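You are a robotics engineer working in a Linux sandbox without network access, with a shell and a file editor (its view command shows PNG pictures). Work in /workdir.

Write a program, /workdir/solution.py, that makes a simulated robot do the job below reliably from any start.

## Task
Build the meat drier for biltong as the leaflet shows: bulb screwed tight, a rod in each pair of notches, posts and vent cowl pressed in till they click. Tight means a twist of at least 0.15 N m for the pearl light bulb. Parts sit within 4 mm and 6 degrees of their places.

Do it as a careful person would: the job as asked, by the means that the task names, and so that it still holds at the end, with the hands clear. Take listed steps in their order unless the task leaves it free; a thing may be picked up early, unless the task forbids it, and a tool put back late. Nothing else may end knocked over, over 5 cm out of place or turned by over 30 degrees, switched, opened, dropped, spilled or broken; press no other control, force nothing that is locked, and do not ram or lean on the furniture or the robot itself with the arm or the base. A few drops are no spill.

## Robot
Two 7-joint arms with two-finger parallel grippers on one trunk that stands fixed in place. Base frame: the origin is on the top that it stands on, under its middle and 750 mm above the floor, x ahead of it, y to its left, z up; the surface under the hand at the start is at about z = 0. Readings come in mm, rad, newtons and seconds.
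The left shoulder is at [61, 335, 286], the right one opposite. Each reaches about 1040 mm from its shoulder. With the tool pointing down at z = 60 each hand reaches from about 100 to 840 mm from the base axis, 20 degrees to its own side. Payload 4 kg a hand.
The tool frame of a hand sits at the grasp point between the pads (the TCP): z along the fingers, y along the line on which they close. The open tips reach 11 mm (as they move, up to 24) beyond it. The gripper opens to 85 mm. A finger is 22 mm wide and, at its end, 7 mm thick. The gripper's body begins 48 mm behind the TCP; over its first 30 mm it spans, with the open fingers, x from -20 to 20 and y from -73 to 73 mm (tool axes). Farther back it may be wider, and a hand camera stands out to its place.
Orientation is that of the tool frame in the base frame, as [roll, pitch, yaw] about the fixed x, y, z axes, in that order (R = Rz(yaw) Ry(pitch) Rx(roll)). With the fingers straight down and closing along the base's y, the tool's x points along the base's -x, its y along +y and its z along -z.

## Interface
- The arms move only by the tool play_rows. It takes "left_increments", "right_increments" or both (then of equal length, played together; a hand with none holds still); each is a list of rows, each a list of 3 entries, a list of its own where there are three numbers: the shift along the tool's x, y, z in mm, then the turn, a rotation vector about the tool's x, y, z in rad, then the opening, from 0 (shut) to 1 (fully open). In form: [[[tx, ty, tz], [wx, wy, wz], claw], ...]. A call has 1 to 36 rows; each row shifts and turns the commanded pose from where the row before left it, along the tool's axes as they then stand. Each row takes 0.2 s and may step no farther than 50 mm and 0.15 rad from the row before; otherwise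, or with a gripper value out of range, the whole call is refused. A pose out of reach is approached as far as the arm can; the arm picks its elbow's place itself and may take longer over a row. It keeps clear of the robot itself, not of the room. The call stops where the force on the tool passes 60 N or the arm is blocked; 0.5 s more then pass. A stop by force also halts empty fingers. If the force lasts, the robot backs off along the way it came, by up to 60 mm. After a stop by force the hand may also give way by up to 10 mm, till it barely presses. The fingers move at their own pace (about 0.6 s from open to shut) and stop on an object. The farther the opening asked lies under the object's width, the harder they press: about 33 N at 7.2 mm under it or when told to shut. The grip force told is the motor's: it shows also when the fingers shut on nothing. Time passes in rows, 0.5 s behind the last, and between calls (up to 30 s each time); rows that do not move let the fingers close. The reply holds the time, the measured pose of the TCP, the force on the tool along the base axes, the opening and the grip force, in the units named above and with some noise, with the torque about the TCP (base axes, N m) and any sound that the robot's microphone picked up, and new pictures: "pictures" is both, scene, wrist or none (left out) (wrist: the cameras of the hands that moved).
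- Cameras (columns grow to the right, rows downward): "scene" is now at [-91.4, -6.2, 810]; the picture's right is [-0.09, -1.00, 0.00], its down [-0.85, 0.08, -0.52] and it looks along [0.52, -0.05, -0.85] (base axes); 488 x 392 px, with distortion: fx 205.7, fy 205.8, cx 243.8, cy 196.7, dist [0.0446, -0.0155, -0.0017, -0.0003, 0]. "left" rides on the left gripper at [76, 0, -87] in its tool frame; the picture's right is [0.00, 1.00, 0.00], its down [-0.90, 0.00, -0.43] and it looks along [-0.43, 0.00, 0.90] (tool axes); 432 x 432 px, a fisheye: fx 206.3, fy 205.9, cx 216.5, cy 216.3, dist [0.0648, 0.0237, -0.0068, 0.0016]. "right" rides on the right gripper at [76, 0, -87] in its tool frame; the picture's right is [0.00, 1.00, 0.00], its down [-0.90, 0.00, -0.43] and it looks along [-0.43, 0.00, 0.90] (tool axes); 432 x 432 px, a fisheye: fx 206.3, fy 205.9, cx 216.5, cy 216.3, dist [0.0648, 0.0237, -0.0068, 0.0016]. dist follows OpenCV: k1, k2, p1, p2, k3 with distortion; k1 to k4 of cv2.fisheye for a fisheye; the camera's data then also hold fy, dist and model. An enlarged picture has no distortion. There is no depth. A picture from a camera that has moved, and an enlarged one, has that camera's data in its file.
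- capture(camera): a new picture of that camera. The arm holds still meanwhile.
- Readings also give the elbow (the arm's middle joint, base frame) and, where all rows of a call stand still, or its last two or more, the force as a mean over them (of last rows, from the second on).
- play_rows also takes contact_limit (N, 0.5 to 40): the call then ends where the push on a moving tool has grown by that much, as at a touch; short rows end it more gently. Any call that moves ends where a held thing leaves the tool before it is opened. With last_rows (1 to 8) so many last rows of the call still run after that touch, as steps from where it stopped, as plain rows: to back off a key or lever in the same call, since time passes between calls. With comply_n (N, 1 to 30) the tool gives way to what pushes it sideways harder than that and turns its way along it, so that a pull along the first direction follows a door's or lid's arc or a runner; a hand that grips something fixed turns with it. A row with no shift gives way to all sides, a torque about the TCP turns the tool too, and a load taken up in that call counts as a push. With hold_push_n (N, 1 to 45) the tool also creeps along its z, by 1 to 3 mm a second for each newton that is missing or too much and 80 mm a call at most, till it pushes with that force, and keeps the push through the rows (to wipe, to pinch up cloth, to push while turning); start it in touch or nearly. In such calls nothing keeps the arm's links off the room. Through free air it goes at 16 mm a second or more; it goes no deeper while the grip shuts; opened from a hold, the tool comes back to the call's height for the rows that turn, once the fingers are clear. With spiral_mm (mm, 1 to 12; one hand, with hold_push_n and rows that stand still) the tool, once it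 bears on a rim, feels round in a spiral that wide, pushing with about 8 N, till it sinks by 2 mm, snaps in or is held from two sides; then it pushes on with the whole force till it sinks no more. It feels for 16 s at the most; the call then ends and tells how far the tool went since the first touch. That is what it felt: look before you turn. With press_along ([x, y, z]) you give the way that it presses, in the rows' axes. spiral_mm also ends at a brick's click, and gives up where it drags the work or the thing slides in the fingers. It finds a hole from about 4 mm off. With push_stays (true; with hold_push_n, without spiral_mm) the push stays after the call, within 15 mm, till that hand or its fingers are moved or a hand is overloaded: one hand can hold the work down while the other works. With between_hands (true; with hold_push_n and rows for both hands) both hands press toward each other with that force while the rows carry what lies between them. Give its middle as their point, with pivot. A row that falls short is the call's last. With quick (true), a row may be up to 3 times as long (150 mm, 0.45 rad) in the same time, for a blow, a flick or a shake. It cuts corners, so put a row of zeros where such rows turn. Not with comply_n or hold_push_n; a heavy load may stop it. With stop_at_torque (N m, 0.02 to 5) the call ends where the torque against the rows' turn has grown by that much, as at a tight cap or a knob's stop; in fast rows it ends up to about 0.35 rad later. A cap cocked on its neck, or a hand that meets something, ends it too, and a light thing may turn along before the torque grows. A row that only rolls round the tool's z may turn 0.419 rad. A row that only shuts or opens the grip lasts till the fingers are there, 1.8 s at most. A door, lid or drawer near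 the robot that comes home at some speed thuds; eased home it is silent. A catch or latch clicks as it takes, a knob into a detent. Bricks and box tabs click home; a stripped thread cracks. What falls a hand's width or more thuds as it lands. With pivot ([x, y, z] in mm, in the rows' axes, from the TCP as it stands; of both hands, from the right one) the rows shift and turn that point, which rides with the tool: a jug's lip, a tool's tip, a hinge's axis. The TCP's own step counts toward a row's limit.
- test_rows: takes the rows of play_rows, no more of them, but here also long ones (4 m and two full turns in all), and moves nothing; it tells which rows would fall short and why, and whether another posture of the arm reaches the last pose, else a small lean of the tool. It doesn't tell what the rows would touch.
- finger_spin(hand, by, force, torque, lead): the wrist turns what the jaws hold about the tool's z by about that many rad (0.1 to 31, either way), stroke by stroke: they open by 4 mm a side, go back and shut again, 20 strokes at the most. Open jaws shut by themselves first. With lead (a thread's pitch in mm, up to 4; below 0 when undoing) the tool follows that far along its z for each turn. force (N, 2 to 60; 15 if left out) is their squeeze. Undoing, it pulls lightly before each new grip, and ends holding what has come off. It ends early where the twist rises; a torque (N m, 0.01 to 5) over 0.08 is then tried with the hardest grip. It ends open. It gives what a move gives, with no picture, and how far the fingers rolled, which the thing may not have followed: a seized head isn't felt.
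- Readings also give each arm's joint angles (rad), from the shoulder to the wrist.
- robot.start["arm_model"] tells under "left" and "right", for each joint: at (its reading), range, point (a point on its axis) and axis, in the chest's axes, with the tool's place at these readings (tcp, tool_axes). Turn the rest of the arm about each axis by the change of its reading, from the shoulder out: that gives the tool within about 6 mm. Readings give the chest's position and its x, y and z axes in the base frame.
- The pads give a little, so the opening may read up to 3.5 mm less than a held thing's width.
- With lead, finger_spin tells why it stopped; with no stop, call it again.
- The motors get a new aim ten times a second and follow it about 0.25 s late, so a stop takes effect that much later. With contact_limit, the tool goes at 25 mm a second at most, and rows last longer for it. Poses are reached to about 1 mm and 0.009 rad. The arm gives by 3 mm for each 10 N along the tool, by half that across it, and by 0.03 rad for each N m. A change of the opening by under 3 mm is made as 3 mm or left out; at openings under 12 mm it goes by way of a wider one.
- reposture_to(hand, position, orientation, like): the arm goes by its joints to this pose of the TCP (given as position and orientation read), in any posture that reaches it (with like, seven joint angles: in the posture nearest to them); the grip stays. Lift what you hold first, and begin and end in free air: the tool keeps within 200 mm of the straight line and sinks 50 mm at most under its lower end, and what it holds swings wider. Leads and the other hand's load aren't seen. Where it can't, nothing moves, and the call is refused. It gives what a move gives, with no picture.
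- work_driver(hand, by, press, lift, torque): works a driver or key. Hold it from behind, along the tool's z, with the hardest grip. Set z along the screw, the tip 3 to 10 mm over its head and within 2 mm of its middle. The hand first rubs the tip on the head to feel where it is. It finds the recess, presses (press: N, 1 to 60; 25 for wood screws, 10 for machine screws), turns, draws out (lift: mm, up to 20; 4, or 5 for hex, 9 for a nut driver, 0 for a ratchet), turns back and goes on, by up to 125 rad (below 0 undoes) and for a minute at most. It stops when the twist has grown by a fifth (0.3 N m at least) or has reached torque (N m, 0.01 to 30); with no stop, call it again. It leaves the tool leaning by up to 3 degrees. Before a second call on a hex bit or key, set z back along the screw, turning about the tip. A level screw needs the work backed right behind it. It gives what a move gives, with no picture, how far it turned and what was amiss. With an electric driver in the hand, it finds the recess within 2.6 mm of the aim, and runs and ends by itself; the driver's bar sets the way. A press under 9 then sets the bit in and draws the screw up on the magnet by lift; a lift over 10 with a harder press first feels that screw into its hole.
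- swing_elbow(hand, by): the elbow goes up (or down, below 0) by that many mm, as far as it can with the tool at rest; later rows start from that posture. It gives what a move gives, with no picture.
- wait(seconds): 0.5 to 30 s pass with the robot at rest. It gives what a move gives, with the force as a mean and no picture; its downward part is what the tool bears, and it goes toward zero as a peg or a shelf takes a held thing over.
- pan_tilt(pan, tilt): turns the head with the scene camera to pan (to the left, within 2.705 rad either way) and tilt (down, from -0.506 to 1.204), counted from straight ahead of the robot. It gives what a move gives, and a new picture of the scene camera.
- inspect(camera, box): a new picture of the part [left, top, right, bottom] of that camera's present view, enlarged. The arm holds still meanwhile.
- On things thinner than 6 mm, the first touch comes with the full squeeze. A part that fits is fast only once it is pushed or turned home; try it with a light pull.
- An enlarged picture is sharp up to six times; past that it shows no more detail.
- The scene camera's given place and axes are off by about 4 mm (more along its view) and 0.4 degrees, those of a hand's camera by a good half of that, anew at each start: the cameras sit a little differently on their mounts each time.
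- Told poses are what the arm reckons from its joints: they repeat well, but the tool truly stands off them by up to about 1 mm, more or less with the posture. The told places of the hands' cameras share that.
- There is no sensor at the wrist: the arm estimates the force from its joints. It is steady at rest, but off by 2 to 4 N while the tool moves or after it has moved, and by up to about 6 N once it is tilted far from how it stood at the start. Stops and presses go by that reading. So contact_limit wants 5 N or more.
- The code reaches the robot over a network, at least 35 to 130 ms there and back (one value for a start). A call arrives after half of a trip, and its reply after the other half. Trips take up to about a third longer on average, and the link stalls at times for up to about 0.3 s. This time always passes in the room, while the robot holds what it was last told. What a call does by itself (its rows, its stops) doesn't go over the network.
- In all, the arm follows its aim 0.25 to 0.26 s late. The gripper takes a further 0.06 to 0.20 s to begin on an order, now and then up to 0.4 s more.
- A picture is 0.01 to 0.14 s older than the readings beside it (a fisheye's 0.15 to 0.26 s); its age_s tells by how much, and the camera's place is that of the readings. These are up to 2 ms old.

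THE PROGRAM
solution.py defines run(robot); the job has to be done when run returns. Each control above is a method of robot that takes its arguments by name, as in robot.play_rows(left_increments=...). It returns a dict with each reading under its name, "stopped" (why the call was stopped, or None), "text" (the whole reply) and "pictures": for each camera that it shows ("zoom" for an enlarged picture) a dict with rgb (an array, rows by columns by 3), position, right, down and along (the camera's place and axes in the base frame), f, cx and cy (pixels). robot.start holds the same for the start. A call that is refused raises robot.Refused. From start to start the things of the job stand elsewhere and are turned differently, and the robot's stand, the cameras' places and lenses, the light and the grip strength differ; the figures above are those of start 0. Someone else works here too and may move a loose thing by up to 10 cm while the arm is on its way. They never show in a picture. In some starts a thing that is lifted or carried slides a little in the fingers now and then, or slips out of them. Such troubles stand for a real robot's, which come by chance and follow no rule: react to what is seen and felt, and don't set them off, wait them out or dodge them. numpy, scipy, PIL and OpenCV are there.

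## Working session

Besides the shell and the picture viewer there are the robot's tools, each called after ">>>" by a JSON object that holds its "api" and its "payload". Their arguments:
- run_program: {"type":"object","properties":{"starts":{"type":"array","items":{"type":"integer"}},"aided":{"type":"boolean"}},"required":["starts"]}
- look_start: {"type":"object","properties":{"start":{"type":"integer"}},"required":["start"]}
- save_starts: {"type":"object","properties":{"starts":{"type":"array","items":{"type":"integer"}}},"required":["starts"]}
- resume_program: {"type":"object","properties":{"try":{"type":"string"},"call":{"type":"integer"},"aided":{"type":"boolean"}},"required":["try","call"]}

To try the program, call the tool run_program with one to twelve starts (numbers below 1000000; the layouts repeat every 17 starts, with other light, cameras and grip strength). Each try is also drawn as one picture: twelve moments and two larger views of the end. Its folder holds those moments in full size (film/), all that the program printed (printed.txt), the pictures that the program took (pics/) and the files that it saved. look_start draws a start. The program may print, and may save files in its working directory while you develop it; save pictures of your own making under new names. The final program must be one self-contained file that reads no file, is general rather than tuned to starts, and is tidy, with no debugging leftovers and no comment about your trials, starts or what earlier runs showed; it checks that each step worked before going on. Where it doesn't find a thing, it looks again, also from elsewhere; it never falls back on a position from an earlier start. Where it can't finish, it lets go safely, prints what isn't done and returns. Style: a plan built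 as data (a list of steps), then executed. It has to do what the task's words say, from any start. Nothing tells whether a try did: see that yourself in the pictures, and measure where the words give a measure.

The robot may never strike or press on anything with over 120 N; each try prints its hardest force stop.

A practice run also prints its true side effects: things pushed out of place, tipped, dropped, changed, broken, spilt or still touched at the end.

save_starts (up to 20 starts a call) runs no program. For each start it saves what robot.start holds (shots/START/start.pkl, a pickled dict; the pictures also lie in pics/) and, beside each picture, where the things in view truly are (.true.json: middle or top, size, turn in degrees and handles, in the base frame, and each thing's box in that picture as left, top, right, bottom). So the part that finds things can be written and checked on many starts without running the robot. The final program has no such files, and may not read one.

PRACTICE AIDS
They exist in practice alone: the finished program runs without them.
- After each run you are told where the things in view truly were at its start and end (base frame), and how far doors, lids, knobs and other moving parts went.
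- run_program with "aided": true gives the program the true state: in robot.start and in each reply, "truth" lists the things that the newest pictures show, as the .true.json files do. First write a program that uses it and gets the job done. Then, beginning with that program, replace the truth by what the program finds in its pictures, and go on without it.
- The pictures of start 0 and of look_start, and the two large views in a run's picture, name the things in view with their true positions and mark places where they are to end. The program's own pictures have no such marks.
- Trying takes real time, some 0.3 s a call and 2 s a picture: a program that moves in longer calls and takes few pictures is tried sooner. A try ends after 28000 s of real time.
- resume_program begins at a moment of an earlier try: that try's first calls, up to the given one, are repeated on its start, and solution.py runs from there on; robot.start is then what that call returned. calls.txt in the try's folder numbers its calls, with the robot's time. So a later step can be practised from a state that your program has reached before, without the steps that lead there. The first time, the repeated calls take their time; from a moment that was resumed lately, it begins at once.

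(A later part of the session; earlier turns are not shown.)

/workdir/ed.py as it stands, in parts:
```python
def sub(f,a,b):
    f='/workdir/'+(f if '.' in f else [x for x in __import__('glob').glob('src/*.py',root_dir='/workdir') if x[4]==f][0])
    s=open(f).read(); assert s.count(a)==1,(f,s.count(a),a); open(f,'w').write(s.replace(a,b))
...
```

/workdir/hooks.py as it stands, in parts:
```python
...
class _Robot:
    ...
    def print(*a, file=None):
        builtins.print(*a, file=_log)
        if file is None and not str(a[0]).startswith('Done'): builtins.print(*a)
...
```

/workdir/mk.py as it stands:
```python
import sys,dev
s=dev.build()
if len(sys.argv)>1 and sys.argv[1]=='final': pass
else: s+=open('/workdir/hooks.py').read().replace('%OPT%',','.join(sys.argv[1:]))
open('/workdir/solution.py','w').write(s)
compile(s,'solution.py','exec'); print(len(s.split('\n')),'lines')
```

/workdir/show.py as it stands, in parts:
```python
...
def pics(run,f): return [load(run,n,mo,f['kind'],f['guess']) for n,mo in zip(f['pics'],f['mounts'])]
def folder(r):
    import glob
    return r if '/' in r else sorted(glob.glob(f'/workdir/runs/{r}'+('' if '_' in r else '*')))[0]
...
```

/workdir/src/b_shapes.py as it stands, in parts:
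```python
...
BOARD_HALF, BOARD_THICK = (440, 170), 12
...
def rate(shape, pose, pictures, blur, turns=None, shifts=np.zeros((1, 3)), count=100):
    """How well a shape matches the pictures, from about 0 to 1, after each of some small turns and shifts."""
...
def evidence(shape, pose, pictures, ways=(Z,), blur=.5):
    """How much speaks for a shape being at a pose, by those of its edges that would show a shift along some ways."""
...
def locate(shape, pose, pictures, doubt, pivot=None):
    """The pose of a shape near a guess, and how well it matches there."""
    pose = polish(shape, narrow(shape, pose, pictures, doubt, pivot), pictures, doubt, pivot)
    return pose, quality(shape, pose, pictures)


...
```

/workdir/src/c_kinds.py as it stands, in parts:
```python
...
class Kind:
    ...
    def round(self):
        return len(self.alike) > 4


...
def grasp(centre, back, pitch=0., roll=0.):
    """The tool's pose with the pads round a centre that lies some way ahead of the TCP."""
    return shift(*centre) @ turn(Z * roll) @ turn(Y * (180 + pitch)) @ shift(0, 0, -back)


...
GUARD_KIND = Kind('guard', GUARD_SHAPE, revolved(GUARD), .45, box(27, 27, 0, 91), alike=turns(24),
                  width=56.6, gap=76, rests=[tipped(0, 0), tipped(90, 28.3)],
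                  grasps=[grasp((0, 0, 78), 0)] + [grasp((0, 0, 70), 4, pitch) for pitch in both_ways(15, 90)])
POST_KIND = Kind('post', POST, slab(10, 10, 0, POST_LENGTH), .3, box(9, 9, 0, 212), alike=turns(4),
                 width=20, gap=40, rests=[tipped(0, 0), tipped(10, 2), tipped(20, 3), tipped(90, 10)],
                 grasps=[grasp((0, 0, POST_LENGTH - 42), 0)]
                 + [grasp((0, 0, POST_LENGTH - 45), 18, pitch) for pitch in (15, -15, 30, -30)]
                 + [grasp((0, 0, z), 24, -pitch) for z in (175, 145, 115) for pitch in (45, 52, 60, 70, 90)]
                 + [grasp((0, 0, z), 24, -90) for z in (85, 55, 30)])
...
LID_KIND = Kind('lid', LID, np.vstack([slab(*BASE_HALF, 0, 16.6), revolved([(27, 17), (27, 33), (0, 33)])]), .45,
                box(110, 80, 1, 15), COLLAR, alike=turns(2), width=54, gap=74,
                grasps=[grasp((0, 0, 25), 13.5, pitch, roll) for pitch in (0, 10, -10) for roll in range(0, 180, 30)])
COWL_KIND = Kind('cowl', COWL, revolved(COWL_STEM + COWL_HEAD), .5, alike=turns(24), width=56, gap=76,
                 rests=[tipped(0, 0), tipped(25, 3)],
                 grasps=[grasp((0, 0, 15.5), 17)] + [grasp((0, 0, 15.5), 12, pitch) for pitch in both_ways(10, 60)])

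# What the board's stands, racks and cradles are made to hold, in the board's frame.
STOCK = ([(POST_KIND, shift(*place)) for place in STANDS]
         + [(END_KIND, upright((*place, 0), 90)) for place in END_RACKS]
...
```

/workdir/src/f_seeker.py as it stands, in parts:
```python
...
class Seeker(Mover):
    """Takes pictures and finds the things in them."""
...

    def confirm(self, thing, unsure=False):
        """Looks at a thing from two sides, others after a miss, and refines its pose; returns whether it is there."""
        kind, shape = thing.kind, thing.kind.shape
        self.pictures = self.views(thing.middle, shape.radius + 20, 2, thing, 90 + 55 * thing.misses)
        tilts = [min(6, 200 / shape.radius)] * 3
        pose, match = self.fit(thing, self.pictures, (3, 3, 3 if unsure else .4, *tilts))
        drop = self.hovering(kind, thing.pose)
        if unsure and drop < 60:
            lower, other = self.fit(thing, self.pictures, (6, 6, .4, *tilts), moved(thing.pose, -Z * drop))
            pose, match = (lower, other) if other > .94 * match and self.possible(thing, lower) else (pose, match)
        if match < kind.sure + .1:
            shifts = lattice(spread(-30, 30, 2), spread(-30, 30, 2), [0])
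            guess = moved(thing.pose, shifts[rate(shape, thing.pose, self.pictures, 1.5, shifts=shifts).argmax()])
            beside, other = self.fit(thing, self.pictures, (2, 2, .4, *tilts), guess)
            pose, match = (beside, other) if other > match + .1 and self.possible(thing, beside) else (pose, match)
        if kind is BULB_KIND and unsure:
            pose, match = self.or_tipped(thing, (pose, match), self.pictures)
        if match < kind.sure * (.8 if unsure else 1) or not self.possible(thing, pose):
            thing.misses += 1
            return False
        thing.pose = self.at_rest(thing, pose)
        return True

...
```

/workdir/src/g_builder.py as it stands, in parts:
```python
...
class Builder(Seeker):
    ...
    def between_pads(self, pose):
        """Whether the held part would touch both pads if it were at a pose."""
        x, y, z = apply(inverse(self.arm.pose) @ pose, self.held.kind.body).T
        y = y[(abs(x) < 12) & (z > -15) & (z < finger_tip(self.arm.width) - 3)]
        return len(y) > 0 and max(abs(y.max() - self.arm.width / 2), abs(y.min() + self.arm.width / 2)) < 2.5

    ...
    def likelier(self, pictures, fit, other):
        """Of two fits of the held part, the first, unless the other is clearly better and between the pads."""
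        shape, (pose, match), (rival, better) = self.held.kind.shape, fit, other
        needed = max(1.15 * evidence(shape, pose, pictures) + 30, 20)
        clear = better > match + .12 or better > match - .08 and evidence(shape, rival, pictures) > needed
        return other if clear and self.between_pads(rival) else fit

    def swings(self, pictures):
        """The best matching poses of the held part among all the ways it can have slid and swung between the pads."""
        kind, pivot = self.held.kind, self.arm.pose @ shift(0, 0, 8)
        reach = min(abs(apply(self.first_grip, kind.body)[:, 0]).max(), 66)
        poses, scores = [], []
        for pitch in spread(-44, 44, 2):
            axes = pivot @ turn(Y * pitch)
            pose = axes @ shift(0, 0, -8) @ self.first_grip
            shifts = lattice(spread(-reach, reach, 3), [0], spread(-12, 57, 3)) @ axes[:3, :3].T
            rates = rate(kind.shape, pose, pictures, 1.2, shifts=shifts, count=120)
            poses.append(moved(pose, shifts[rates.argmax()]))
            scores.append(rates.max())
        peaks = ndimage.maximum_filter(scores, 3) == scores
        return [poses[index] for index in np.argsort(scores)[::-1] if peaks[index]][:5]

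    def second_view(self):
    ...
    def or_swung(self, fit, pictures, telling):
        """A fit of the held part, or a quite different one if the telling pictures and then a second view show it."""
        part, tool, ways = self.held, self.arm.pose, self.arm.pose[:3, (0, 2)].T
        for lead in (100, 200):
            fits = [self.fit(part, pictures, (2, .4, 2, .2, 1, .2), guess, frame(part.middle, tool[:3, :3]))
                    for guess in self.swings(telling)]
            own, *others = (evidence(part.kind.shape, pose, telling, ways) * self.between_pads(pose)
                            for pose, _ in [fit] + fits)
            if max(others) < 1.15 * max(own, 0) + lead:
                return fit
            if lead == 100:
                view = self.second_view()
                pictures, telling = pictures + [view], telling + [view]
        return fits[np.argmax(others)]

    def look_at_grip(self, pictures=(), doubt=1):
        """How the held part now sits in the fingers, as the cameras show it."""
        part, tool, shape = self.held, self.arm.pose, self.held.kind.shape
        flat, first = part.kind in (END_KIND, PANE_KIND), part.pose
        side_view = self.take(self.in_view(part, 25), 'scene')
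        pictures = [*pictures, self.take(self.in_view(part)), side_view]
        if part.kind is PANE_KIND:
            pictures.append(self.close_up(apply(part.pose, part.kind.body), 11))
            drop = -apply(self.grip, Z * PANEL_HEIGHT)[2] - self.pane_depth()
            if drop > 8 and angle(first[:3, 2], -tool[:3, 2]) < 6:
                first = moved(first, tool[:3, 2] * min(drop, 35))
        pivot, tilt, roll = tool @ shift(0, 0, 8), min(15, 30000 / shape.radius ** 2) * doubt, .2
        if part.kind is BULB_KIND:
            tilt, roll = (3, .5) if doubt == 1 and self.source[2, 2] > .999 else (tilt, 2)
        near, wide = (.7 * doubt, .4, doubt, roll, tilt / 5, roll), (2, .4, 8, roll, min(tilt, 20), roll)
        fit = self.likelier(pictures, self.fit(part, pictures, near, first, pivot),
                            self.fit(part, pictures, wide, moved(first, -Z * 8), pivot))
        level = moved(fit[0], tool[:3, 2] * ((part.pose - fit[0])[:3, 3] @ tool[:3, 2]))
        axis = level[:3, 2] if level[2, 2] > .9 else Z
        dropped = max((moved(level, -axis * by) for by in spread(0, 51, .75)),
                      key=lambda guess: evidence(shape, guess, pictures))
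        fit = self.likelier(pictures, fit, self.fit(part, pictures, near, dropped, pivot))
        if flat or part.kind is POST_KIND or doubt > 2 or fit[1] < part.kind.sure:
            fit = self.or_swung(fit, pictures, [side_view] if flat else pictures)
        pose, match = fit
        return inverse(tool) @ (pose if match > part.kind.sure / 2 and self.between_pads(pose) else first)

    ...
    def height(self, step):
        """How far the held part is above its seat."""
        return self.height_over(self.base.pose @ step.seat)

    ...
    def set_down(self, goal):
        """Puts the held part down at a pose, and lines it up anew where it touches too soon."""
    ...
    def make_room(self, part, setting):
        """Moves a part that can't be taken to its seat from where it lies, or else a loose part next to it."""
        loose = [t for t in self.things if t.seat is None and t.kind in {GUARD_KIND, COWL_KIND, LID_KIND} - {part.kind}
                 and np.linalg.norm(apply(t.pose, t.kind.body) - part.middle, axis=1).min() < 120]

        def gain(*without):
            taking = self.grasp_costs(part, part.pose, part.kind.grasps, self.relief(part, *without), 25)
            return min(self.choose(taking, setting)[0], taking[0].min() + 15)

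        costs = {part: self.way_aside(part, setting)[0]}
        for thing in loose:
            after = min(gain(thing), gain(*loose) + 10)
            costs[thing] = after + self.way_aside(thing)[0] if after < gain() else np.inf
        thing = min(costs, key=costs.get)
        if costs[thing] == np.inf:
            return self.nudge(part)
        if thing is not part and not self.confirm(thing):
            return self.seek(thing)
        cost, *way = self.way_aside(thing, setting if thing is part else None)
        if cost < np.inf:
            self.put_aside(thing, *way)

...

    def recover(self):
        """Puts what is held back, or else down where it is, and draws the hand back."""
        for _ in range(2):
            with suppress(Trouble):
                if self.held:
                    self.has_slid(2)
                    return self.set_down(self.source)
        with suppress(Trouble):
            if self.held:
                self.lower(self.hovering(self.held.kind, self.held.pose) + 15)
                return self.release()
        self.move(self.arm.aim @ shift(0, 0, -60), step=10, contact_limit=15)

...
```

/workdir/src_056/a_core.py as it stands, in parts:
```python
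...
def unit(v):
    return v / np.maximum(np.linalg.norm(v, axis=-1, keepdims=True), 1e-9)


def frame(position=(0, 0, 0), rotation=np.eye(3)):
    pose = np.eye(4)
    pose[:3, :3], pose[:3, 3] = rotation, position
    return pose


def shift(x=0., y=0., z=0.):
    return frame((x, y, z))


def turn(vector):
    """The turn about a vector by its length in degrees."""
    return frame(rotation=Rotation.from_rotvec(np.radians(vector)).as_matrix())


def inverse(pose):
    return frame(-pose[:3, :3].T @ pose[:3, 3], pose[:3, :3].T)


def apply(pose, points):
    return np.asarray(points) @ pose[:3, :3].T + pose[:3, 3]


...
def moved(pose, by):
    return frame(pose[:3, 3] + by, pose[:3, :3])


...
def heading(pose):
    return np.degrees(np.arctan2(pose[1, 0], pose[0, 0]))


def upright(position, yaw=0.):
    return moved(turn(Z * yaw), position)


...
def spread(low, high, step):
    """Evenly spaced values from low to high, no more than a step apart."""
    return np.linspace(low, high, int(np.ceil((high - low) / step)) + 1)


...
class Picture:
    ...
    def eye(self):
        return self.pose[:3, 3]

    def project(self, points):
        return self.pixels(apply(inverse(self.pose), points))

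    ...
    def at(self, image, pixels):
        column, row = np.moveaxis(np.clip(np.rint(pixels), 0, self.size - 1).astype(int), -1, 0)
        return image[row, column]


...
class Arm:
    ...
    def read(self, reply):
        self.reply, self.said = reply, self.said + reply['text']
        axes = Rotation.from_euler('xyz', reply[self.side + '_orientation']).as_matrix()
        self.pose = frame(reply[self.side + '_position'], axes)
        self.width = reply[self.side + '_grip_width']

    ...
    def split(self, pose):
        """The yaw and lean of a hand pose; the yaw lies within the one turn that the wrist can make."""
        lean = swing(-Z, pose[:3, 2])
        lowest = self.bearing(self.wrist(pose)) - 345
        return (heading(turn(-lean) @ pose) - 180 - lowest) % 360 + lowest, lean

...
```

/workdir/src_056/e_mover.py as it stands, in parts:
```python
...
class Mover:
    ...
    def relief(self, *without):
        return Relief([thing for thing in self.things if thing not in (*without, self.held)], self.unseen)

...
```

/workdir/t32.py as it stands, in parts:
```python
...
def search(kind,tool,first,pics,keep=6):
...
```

View /workdir/v/a.png

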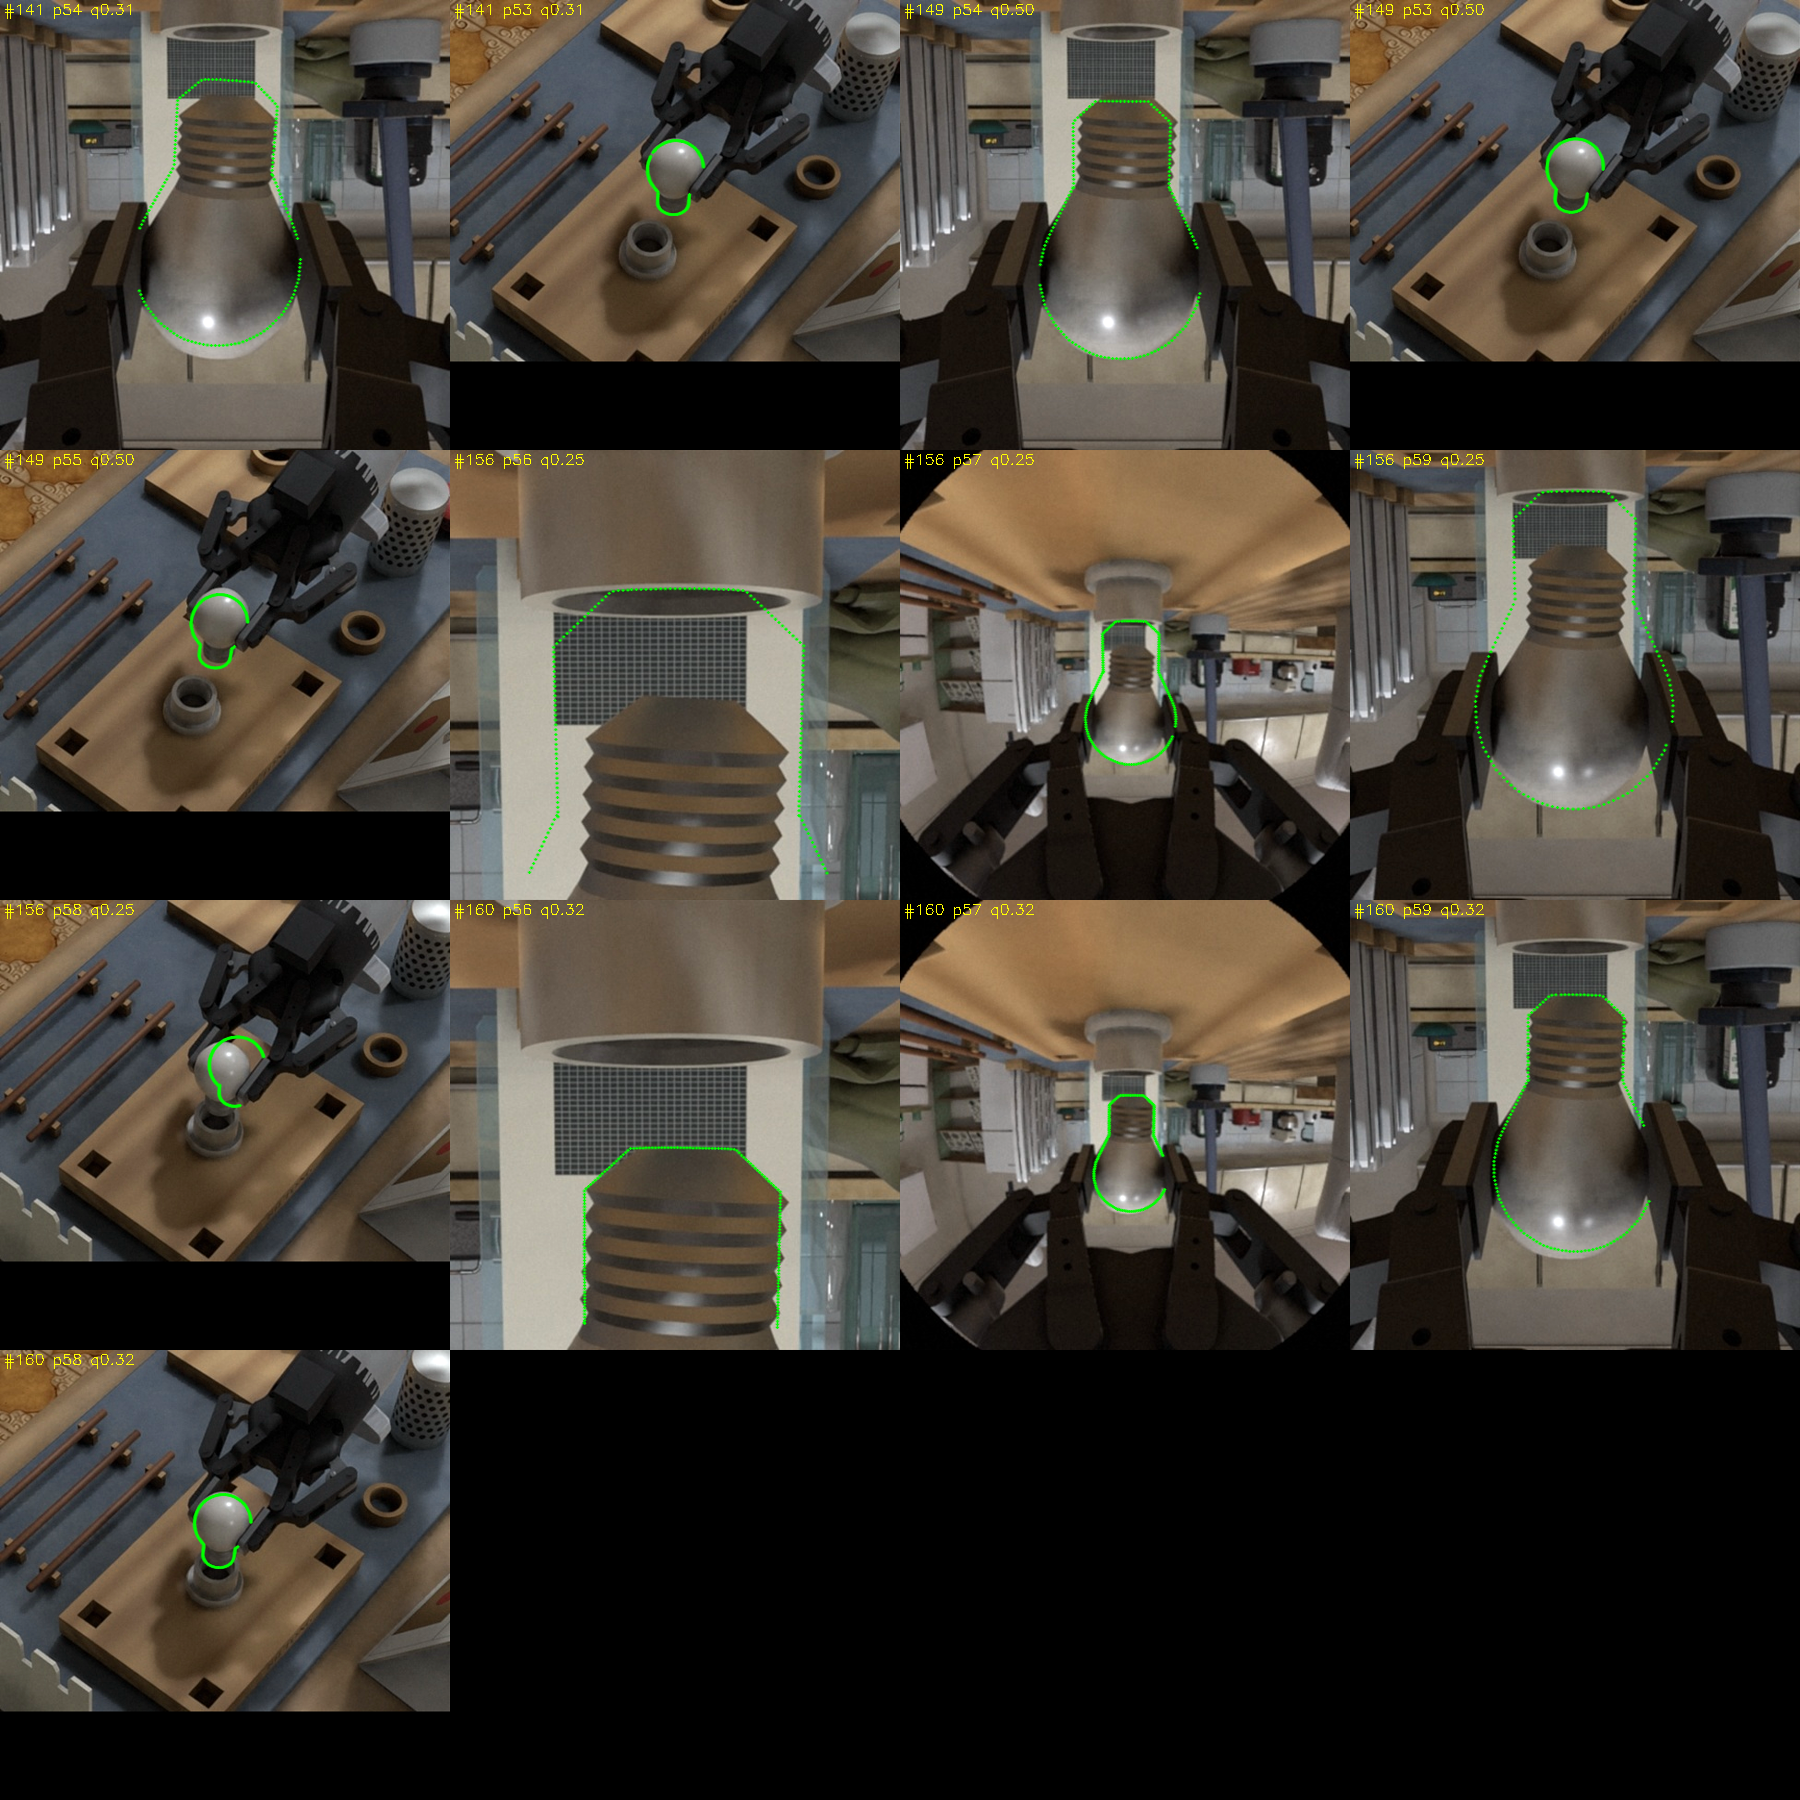

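```bash
cd /workdir && cat > swing_stat.py <<'EOF'
import glob,re,sys,numpy as np
for d in sorted(glob.glob('/workdir/runs/0[45]*_*')):
    try: L=open(d+'/log.txt').read().split('\n')
    except: continue
    fits=[]
    for l in L:
        m=re.search(r'fit #(\d+) (\w+) q([-\d.]+) .*z(\[.*?\]) .*ERR\[(.*?)\]',l)
        if m and m.group(2) in sys.argv[1:]: fits.append((float(m.group(3)),np.linalg.norm([float(x) for x in m.group(5).split()]),int(m.group(1))))
        elif 'check_grip' in l:
            if len(fits)>=6 and 'ERR' in l:
                e=np.linalg.norm([float(x) for x in re.search(r'ERR\[(.*?)\]',l).group(1).split()])
                own=max(fits[:3]); riv=max(fits[3:8])
                if abs(own[1]-riv[1])>1.2 or e>3: print(d.split('/')[-1],'#%d'%own[2],'own q%.2f e%.1f'%own[:2],'rival q%.2f e%.1f'%riv[:2],'final e%.1f'%e)
                else: print('.',end='')
            fits=[]
        elif ' . ' in l and len(fits)<6 or '> ' in l: fits=[]
EOF
python3 swing_stat.py BULB | cut -c1-110 | tail -50; echo; echo others;  python3 swing_stat.py GUARD_SHAPE COWL LID ROD | grep -v 059_start154 | cut -c1-110 | tail -30
```

```text
053_start124 #83 own q0.62 e0.4 rival q0.49 e12.9 final e0.4
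........053_start124 #168 own q0.51 e1.5 rival q0.46 e6.0 final e1.3
.........053_start124 #258 own q0.44 e1.1 rival q0.42 e5.6 final e1.0
053_start124 #268 own q0.36 e1.2 rival q0.39 e4.9 final e5.2
..................053_start124 #462 own q0.37 e3.4 rival q0.37 e6.0 final e3.9
053_start124 #471 own q0.35 e3.9 rival q0.34 e21.2 final e3.7
........................................................053_start129 #149 own q0.61 e1.1 rival q0.55 e2.6 fina
.........................053_start131 #63 own q0.54 e1.4 rival q0.50 e4.5 final e1.1
.........056_start132 #58 own q0.31 e5.1 rival q0.41 e1.8 final e4.5
056_start132 #66 own q0.39 e2.0 rival q0.39 e3.6 final e2.0
.056_start132 #83 own q0.43 e1.5 rival q0.43 e3.1 final e1.6
.....056_start133 #61 own q0.40 e10.6 rival q0.39 e10.8 final e6.4
056_start133 #69 own q0.43 e10.8 rival q0.43 e10.8 final e6.7
056_start133 #77 own q0.43 e11.2 rival q0.39 e10.0 final e6.8
056_start133 #85 own q0.39 e10.0 rival q0.39 e11.1 final e6.8
056_start133 #93 own q0.39 e5.3 rival q0.37 e5.1 final e4.5
056_start133 #101 own q0.47 e3.7 rival q0.43 e4.5 final e4.6
056_start133 #109 own q0.34 e3.7 rival q0.28 e3.3 final e4.4
056_start133 #118 own q0.43 e3.9 rival q0.40 e3.7 final e3.9
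.056_start133 #134 own q0.44 e3.7 rival q0.38 e3.0 final e3.6
056_start133 #140 own q0.46 e3.2 rival q0.44 e3.0 final e3.2
056_start133 #149 own q0.36 e2.0 rival q0.34 e1.7 final e3.5
056_start133 #157 own q0.34 e1.6 rival q0.35 e6.8 final e3.6
056_start133 #166 own q0.43 e3.2 rival q0.37 e6.7 final e3.4
056_start133 #175 own q0.40 e2.8 rival q0.27 e14.0 final e2.9
056_start134 #57 own q0.21 e1.6 rival q0.22 e5.1 final e0.5
............056_start135 #97 own q0.66 e4.0 rival q0.67 e2.0 final e11.3
056_start135 #111 own q0.67 e4.5 rival q0.67 e3.4 final e6.0
056_start135 #119 own q0.47 e12.6 rival q0.50 e4.5 final e12.6
..056_start136 #55 own q0.27 e3.9 rival q0.23 e9.8 final e3.9
.056_start136 #71 own q0.29 e2.1 rival q0.35 e10.7 final e2.5
056_start136 #78 own q0.21 e4.7 rival q0.29 e9.5 final e3.2
056_start136 #86 own q0.30 e5.5 rival q0.36 e8.9 final e1.8
056_start136 #94 own q0.33 e6.0 rival q0.33 e9.0 final e2.3
056_start136 #103 own q0.33 e4.1 rival q0.32 e2.6 final e4.1
.056_start137 #54 own q0.38 e0.5 rival q0.34 e1.8 final e0.5
.......056_start137 #119 own q0.35 e1.3 rival q0.35 e5.2 final e1.2
..............056_start139 #130 own q0.34 e1.7 rival q0.34 e3.0 final e1.6
.....057_start133 #115 own q0.41 e1.8 rival q0.39 e10.3 final e1.8
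..........057_start140 #113 own q0.45 e1.0 rival q0.45 e4.6 final e1.0
....057_start142 #66 own q0.48 e1.2 rival q0.45 e2.6 final e1.2
.057_start142 #80 own q0.47 e1.1 rival q0.44 e3.1 final e1.1
057_start142 #88 own q0.49 e0.4 rival q0.46 e2.5 final e0.4
.........................059_start146 #62 own q0.28 e0.7 rival q0.27 e7.3 final e0.7
................................059_start151 #55 own q0.24 e2.6 rival q0.24 e5.0 final e1.6
..........059_start151 #142 own q0.27 e1.8 rival q0.31 e7.3 final e1.8
..059_start152 #61 own q0.50 e0.7 rival q0.41 e3.5 final e0.7
...........059_start154 #141 own q0.31 e3.7 rival q0.43 e2.0 final e4.6
059_start154 #156 own q0.25 e24.1 rival q0.32 e1.6 final e24.1
...........

others
053_start130 #877 own q0.54 e1.7 rival q0.57 e4.1 final e1.7
.........053_start130 #967 own q0.60 e2.9 rival q0.56 e6.4 final e2.3
053_start130 #975 own q0.46 e1.3 rival q0.48 e24.3 final e1.3
053_start130 #990 own q0.71 e1.3 rival q0.71 e1.2 final e11.1
053_start130 #1002 own q0.30 e9.2 rival q0.72 e0.6 final e11.3
053_start130 #1010 own q0.30 e29.3 rival q0.67 e0.4 final e10.8
053_start130 #1018 own q0.23 e21.7 rival q0.68 e0.4 final e10.6
053_start130 #1026 own q0.30 e10.7 rival q0.77 e0.7 final e12.7
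053_start130 #1039 own q0.39 e8.5 rival q0.72 e0.5 final e8.5
053_start130 #1047 own q0.44 e7.6 rival q0.77 e0.8 final e7.6
053_start130 #1055 own q0.46 e8.9 rival q0.76 e1.3 final e8.7
053_start130 #1063 own q0.77 e0.8 rival q0.77 e0.8 final e8.1
053_start130 #1071 own q0.70 e0.7 rival q0.70 e0.7 final e8.3
.......053_start130 #1143 own q0.57 e0.6 rival q0.52 e4.2 final e0.6
.........053_start131 #789 own q0.64 e0.7 rival q0.62 e3.3 final e0.5
.053_start131 #803 own q0.70 e1.7 rival q0.67 e3.7 final e1.7
.......053_start131 #881 own q0.45 e0.8 rival q0.44 e34.3 final e0.8
....053_start131 #928 own q0.63 e0.5 rival q0.60 e4.1 final e0.5
....053_start131 #978 own q0.65 e0.9 rival q0.65 e0.8 final e16.4
053_start131 #990 own q0.36 e7.8 rival q0.65 e1.3 final e7.8
053_start131 #998 own q0.46 e3.0 rival q0.64 e0.8 final e3.0
...053_start131 #1045 own q0.77 e0.8 rival q0.78 e0.8 final e10.6
053_start131 #1058 own q0.31 e19.5 rival q0.78 e0.6 final e18.9
053_start131 #1070 own q0.30 e19.3 rival q0.77 e1.2 final e6.1
053_start131 #1084 own q0.78 e0.9 rival q0.78 e0.8 final e6.1
053_start131 #1092 own q0.76 e0.7 rival q0.76 e0.7 final e6.3
053_start131 #1100 own q0.75 e1.2 rival q0.75 e1.1 final e5.9
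............................059_start146 #931 own q0.49 e1.3 rival q0.45 e6.0 final e1.3
..059_start151 #911 own q0.42 e4.1 rival q0.53 e1.4 final e4.2
059_start151 #919 own q0.36 e3.8 rival q0.55 e0.8 final e1.0
```

```bash
cd /workdir && cat > flip_test.py <<'EOF'
import show,numpy as np
m=show.m; np.set_printoptions(precision=2,suppress=True)
run=show.folder('059_start154'); F=show.fits(run)
for i,f in enumerate(F):
    if f['shape']=='GUARD_SHAPE' and len(f['pics'])==2 and f['call'] in (190,213,251,305) :
        P=show.pics(run,f); g=f['pose']@m.shift(0,0,94)@m.turn(m.X*180)
        p,q=m.locate(m.GUARD_SHAPE,g,P,(3,3,1,3,3,3))
        print(i,f['call'],'q%.2f'%f['q'],f['pose'][:3,2],'flipped q%.2f'%q,p[:3,2], 'ev',m.evidence(m.GUARD_SHAPE,f['pose'],P,np.eye(3)).round(),m.evidence(m.GUARD_SHAPE,p,P,np.eye(3)).round())
EOF
python3 flip_test.py; grep -A22 "^ 241 .*seek guard" runs/059_start154/log.txt | grep "fit #" | cut -c1-130
```

```text
230 190 q0.03 [ 0.   -0.03  1.  ] flipped q0.06 [-0.01  0.   -1.  ] ev -229.0 -91.0
231 190 q0.69 [ 0. -0.  1.] flipped q0.45 [-0.   -0.02 -1.  ] ev 1182.0 383.0
242 213 q0.21 [-0.06  0.1   0.99] flipped q0.21 [ 0.06 -0.12 -0.99] ev 117.0 86.0
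243 213 q0.71 [ 0. -0.  1.] flipped q0.43 [ 0.01 -0.02 -1.  ] ev 974.0 293.0
283 251 q0.58 [-0.46 -0.89  0.  ] flipped q0.60 [ 0.46  0.89 -0.  ] ev 622.0 666.0
284 251 q0.60 [-0.46 -0.89  0.01] flipped q0.60 [0.46 0.89 0.  ] ev 643.0 668.0
331 305 q0.64 [-0.   -0.01  1.  ] flipped q0.45 [-0.    0.01 -1.  ] ev 1103.0 561.0
332 305 q0.25 [ 0.01 -0.    1.  ] flipped q0.27 [ 0.01  0.02 -1.  ] ev 175.0 113.0
 247  457.2     < fit #273 GUARD_SHAPE q0.42 [ 1.9 66.3 59.8] z[0.05, 0.15, 0.99] h-126.8 ERR[181.8  40.3  66.2] tilt90 (0s)
 247  457.2     < fit #274 GUARD_SHAPE q0.29 [-201.2  242.4    2. ] z[-0.01, -0.12, 0.99] h-133.7 ERR[-23.8 203.5   8.6] tilt90 (0
 247  457.2     < fit #275 GUARD_SHAPE q0.16 [-313.2   70.7   11.6] z[-0.03, 0.0, 1.0] h-134.8 ERR[-136.6   37.7   18.6] tilt90 (0
 247  457.2     < fit #276 GUARD_SHAPE q0.13 [-183.4  133.7   12.3] z[0.04, 0.02, 1.0] h-135.1 ERR[ -3.7 101.4  19.3] tilt90 (0s)
 247  457.2     < fit #277 GUARD_SHAPE q0.13 [-279.1   63.6   12.4] z[0.01, 0.08, 1.0] h-135.5 ERR[-100.9   34.3   19.3] tilt90 (0
 247  457.2     < fit #278 GUARD_SHAPE q0.60 [-191.6   78.3   39.6] z[0.3, -0.95, 0.01] h6.4 ERR[0.4 0.5 0.1] tilt90 (0s)
 247  457.2     < fit #279 GUARD_SHAPE q0.60 [-164.6   -6.6   40.6] z[-0.3, 0.95, -0.0] h-156.2 ERR[-1.   5.1  0.4] tilt90 (0s)
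 247  457.2     < fit #280 GUARD_SHAPE q0.46 [-338.9  101.4   41.7] z[-0.95, 0.31, -0.03] h-312.3 ERR[-205.8   82.9    0.3] tilt90
 247  457.2     < fit #281 GUARD_SHAPE q0.64 [-124.8  232.8   27.4] z[0.99, -0.08, -0.07] h-179.1 ERR[ 99.7 196.  -15.8] tilt90 (0
 247  457.2     < fit #282 GUARD_SHAPE q0.44 [-24.3  65.   71.4] z[1.0, -0.01, -0.01] h-159.2 ERR[200.5  31.4  30.8] tilt90 (0s)
 251  467.9    < fit #283 GUARD_SHAPE q0.58 [-164.7   -6.2   39.3] z[-0.3, 0.95, 0.0] h21.9 ERR[-1.   5.5 -0.6] tilt90 (0s)
 251  467.9    < fit #284 GUARD_SHAPE q0.60 [-164.9   -6.3   39.9] z[-0.3, 0.95, 0.01] h26.3 ERR[-1.3  5.4  0.2] tilt90 (0s)
```

```bash
cd /workdir && python3 show.py 059_start154 284 243
```

```text
(no output)
```

View /workdir/v/a.png

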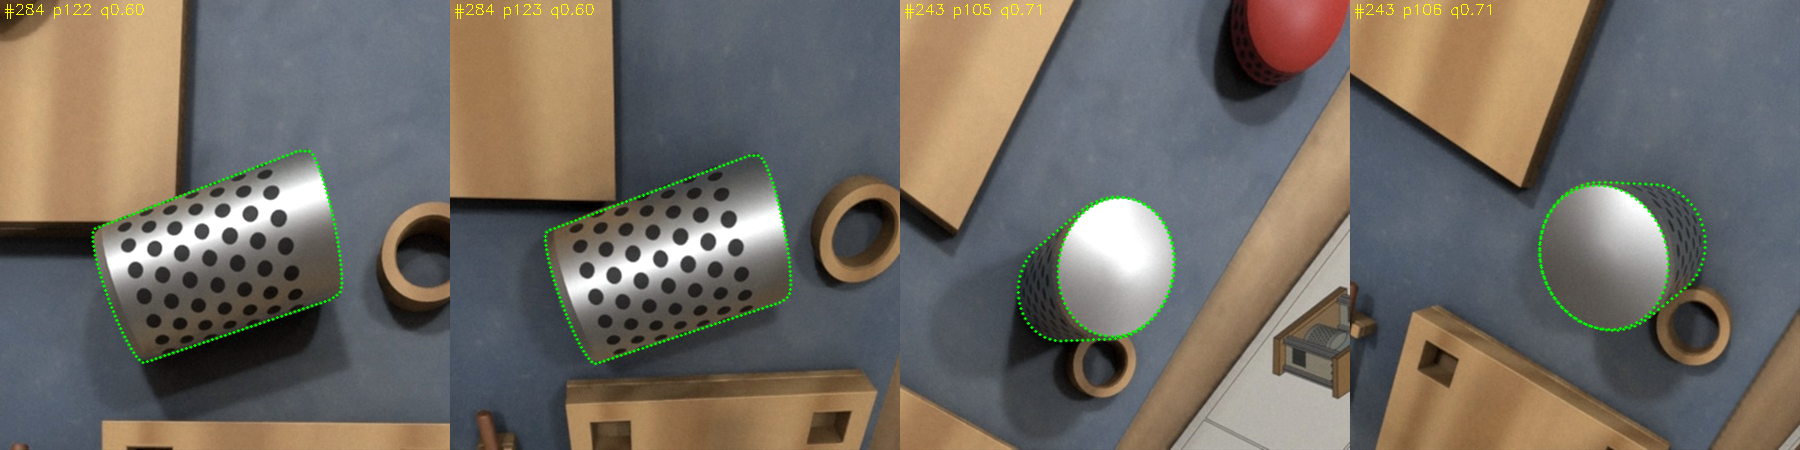

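```bash
cd /workdir && sed -n '/^class Picture/,$p' src/a_core.py | grep -n "def \|self.tones\|\"\"\"" | head -40 && cat > /tmp/e.py <<'EOF'
from ed import *
sub('c', "grasps=[grasp((0, 0, 78), 0)] + [grasp((0, 0, 70), 4, pitch)", "grasps=[grasp((0, 0, 68), 0)] + [grasp((0, 0, 70), 4, pitch)")
sub('c', '''
# What the board's stands''', '''FREE_STANDING = {GUARD_KIND, LID_KIND, COWL_KIND}

# What the board's stands''')
sub('g', "t.kind in {GUARD_KIND, COWL_KIND, LID_KIND} - {part.kind}", "t.kind in FREE_STANDING - {part.kind}")
sub('g', '''    def recover(self):
        """Puts what is held back, or else down where it is, and draws the hand back."""''', '''    def landing(self):
        """Where to put the held part down: right below it if it can stand there, else where it came from."""
        part = self.held
        below = upright((*part.pose[:2, 3], BOARD_THICK), heading(part.pose))
        bare = abs(self.relief().height(apply(below, part.kind.body), 5) - BOARD_THICK).max() < 1
        return below if bare and part.kind in FREE_STANDING and part.pose[2, 2] > .98 else self.source

    def recover(self):
        """Puts what is held down in a safe place, or else where it is, and draws the hand back."""''')
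sub('g', "return self.set_down(self.source)", "return self.set_down(self.landing())")
sub('f', '''    def confirm(self''', '''    def right_way_round(self, pose):
        """The pose of a guard that lies, or the same end for end: that one with no holes next to its open end."""
        across = spread(-12, 12, 1)
        arc = np.outer(across, unit(np.cross(Z, pose[:3, 2]))) + np.outer(np.sqrt(28.3 ** 2 - across ** 2), Z)

        def speckle(guess):
            band = apply(guess, np.outer(spread(4, 15, .5), Z))[:, None] + arc
            return sum(picture.at(picture.tones, picture.project(band)).std(0).mean() for picture in self.pictures)

        return min(pose, pose @ shift(0, 0, 89) @ turn(X * 180), key=speckle)

    def confirm(self''')
sub('f', '''        if match < kind.sure * (.8''', '''        if kind is GUARD_KIND and abs(pose[2, 2]) < .5:
            pose = self.right_way_round(pose)
        if match < kind.sure * (.8''')
# swings now gives fits
sub('g', '''    def swings(self, pictures):
        """The best matching poses of the held part among all the ways it can have slid and swung between the pads."""
        kind, pivot = self.held.kind, self.arm.pose @ shift(0, 0, 8)
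''', '''    def swings(self, pictures, telling):
        """Fits of the held part from those ways of sliding and swinging between the pads that some pictures favour."""
        part, kind, pivot = self.held, self.held.kind, self.arm.pose @ shift(0, 0, 8)
''')
sub('g', "rates = rate(kind.shape, pose, pictures, 1.2", "rates = rate(kind.shape, pose, telling, 1.2")
sub('g', '''        return [poses[index] for index in np.argsort(scores)[::-1] if peaks[index]][:5]
''', '''        guesses = [poses[index] for index in np.argsort(scores)[::-1] if peaks[index]][:5]
        return [self.fit(part, pictures, (2, .4, 2, .2, 1, .2), guess, frame(part.middle, pivot[:3, :3]))
                for guess in guesses]
''')
sub('g', '''        part, tool, ways = self.held, self.arm.pose, self.arm.pose[:3, (0, 2)].T
        for lead in (100, 200):
            fits = [self.fit(part, pictures, (2, .4, 2, .2, 1, .2), guess, frame(part.middle, tool[:3, :3]))
                    for guess in self.swings(telling)]
''', '''        part, ways = self.held, self.arm.pose[:3, (0, 2)].T
        for lead in (100, 200):
            fits = self.swings(pictures, telling)
''')
sub('g', '''        fit = self.likelier(pictures, self.fit(part, pictures, near, first, pivot),
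                            self.fit(part, pictures, wide, moved(first, -Z * 8), pivot))
''', '''        unmoved = self.fit(part, pictures, near, first, pivot)
        fit = self.likelier(pictures, unmoved, self.fit(part, pictures, wide, moved(first, -Z * 8), pivot))
''')
sub('g', '''        if flat or part.kind is POST_KIND or doubt > 2 or fit[1] < part.kind.sure:
            fit = self.or_swung(fit, pictures, [side_view] if flat else pictures)
''', '''        if flat or part.kind is POST_KIND:
            fit = self.or_swung(fit, pictures, [side_view] if flat else pictures)
        elif doubt > 2 or fit[1] < part.kind.sure:
            best = max([fit, *self.swings(pictures, pictures)], key=lambda f: f[1] * self.between_pads(f[0]))
            fit = best if best[1] > unmoved[1] + .09 else fit
''')
EOF
PYTHONPATH=. python3 /tmp/e.py && cat > flip_test.py <<'EOF'
import show,numpy as np
m=show.m; np.set_printoptions(precision=2,suppress=True)
run=show.folder('059_start154'); F=show.fits(run)
s=m.Seeker.__new__(m.Seeker); s.pictures=show.pics(run,F[284])
p=s.right_way_round(F[284]['pose']); print(F[284]['pose'][:3,2],p[:3,2],s.right_way_round(p)[:3,2], m.apply(m.inverse(m.upright((484.7,-94.9,0),135)),p[:3,3]))
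EOF
python3 flip_test.py; awk 'length>120{print FILENAME": "FNR}' src/*.py
```

```text
2:    """A picture and its camera. mount corrects the camera's told pose; boxes are what may hide things in it."""
4:    def __init__(self, data, mount=np.zeros(6), arm_boxes=()):
10:        self.tones = np.sqrt(self.rgb + 8)
14:    def rgb(self):
18:    def pose(self):
22:    def eye(self):
25:    def project(self, points):
28:    def pixels(self, points):
29:        """The pixels of points that are given in the camera's own axes."""
47:    def shows(self, points):
48:        """Which points lie inside the picture and behind none of the boxes."""
63:    def scale(self, point):
64:        """Pixels per mm at a point."""
68:    def edges(self, blur):
69:        """For each pixel, how clearly an edge runs there, as a vector at twice the angle of its normal."""
74:            smooth = cv2.GaussianBlur(self.tones, (0, 0), fine)
81:    def agreement(self, pixels, normals, blur):
82:        """How clearly edges with these normals run through the pixels, from -1 to 1."""
86:    def likeness(self, colour, pixels):
87:        """How well the pixels match one of COLOURS, from 0 to 1."""
93:    def at(self, image, pixels):
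110:    """One arm: its measured pose, the commanded one (aim), one it has just passed (behind), what replies said."""
112:    def __init__(self, robot, side):
121:    def read(self, reply):
127:    def call(self, control, **arguments):
128:        """Runs a control that moves this arm by itself, and takes up the pose where it ends."""
132:    def reposture(self, pose):
133:        """Goes to a pose in free air by the joints, and ends with the elbow up; returns whether there was a way."""
143:    def wrist(self, pose):
146:    def bearing(self, point):
150:    def split(self, pose):
151:        """The yaw and lean of a hand pose; the yaw lies within the one turn that the wrist can make."""
156:    def elbow(self, pose):
157:        """Where the elbow is at a hand pose if it is kept up."""
164:    def spans(self, wrists):
168:    def ceiling(self, places, pose):
169:        """How high the hand can go with ease over some places, turned as in a pose."""
174:    def reaches(self, pose):
179:    def between(self, start, end, step, arc):
180:        """The poses on the straight way from start to end, at most a step and an arc apart."""
[-0.46 -0.89  0.01] [ 0.46  0.89 -0.01] [ 0.46  0.89 -0.01] [-191.76   78.56   40.4 ]
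```

```bash
cd /workdir && ls && wc -l src/* && python3 mk.py && wc -l solution.py
```

```text
__pycache__
aside_test.py
cal2.py
cal_test.py
dev.py
e1.py
e2.py
e3.py
e40.py
e41.py
e42.py
ed.py
ev.py
exp1.py
exp2.py
flip_test.py
hooks.py
lg.sh
lib0.py
lib1.py
lk.py
mk.py
mont.py
mounts.pkl
o1.txt
o2.txt
off.py
pads_test.py
pics
rep.py
runs
s1.pkl
s1.txt
s2.pkl
s2.txt
s3.pkl
shots
show.py
solution.py
src
src_031
src_039
src_049
src_053
src_056
start0
stock_test.py
swing_stat.py
t1.py
t10.py
t11.py
t12.py
t13.py
t14.py
t15.py
t16.py
t17.py
t18.py
t19.py
t2.py
t20.py
t21.py
t22.py
t23.py
t24.py
t25.py
t26.py
t27.py
t28.py
t3.py
t30.py
t31.py
t32.py
t33.py
t34.py
t35.py
t36.py
t37.py
t38.py
t39.py
t4.py
t40.py
t41.py
t5.py
t6.py
t7.py
t8.py
t9.py
tools.py
v
v1.py
v2.py
wrist.py
x_band.py
  306 src/a_core.py
  379 src/b_shapes.py
  132 src/c_kinds.py
  139 src/d_relief.py
   57 src/e_mover.py
  306 src/f_seeker.py
  519 src/g_builder.py
   30 src/h_plan.py
 1868 total
2084 lines
2083 solution.py
```

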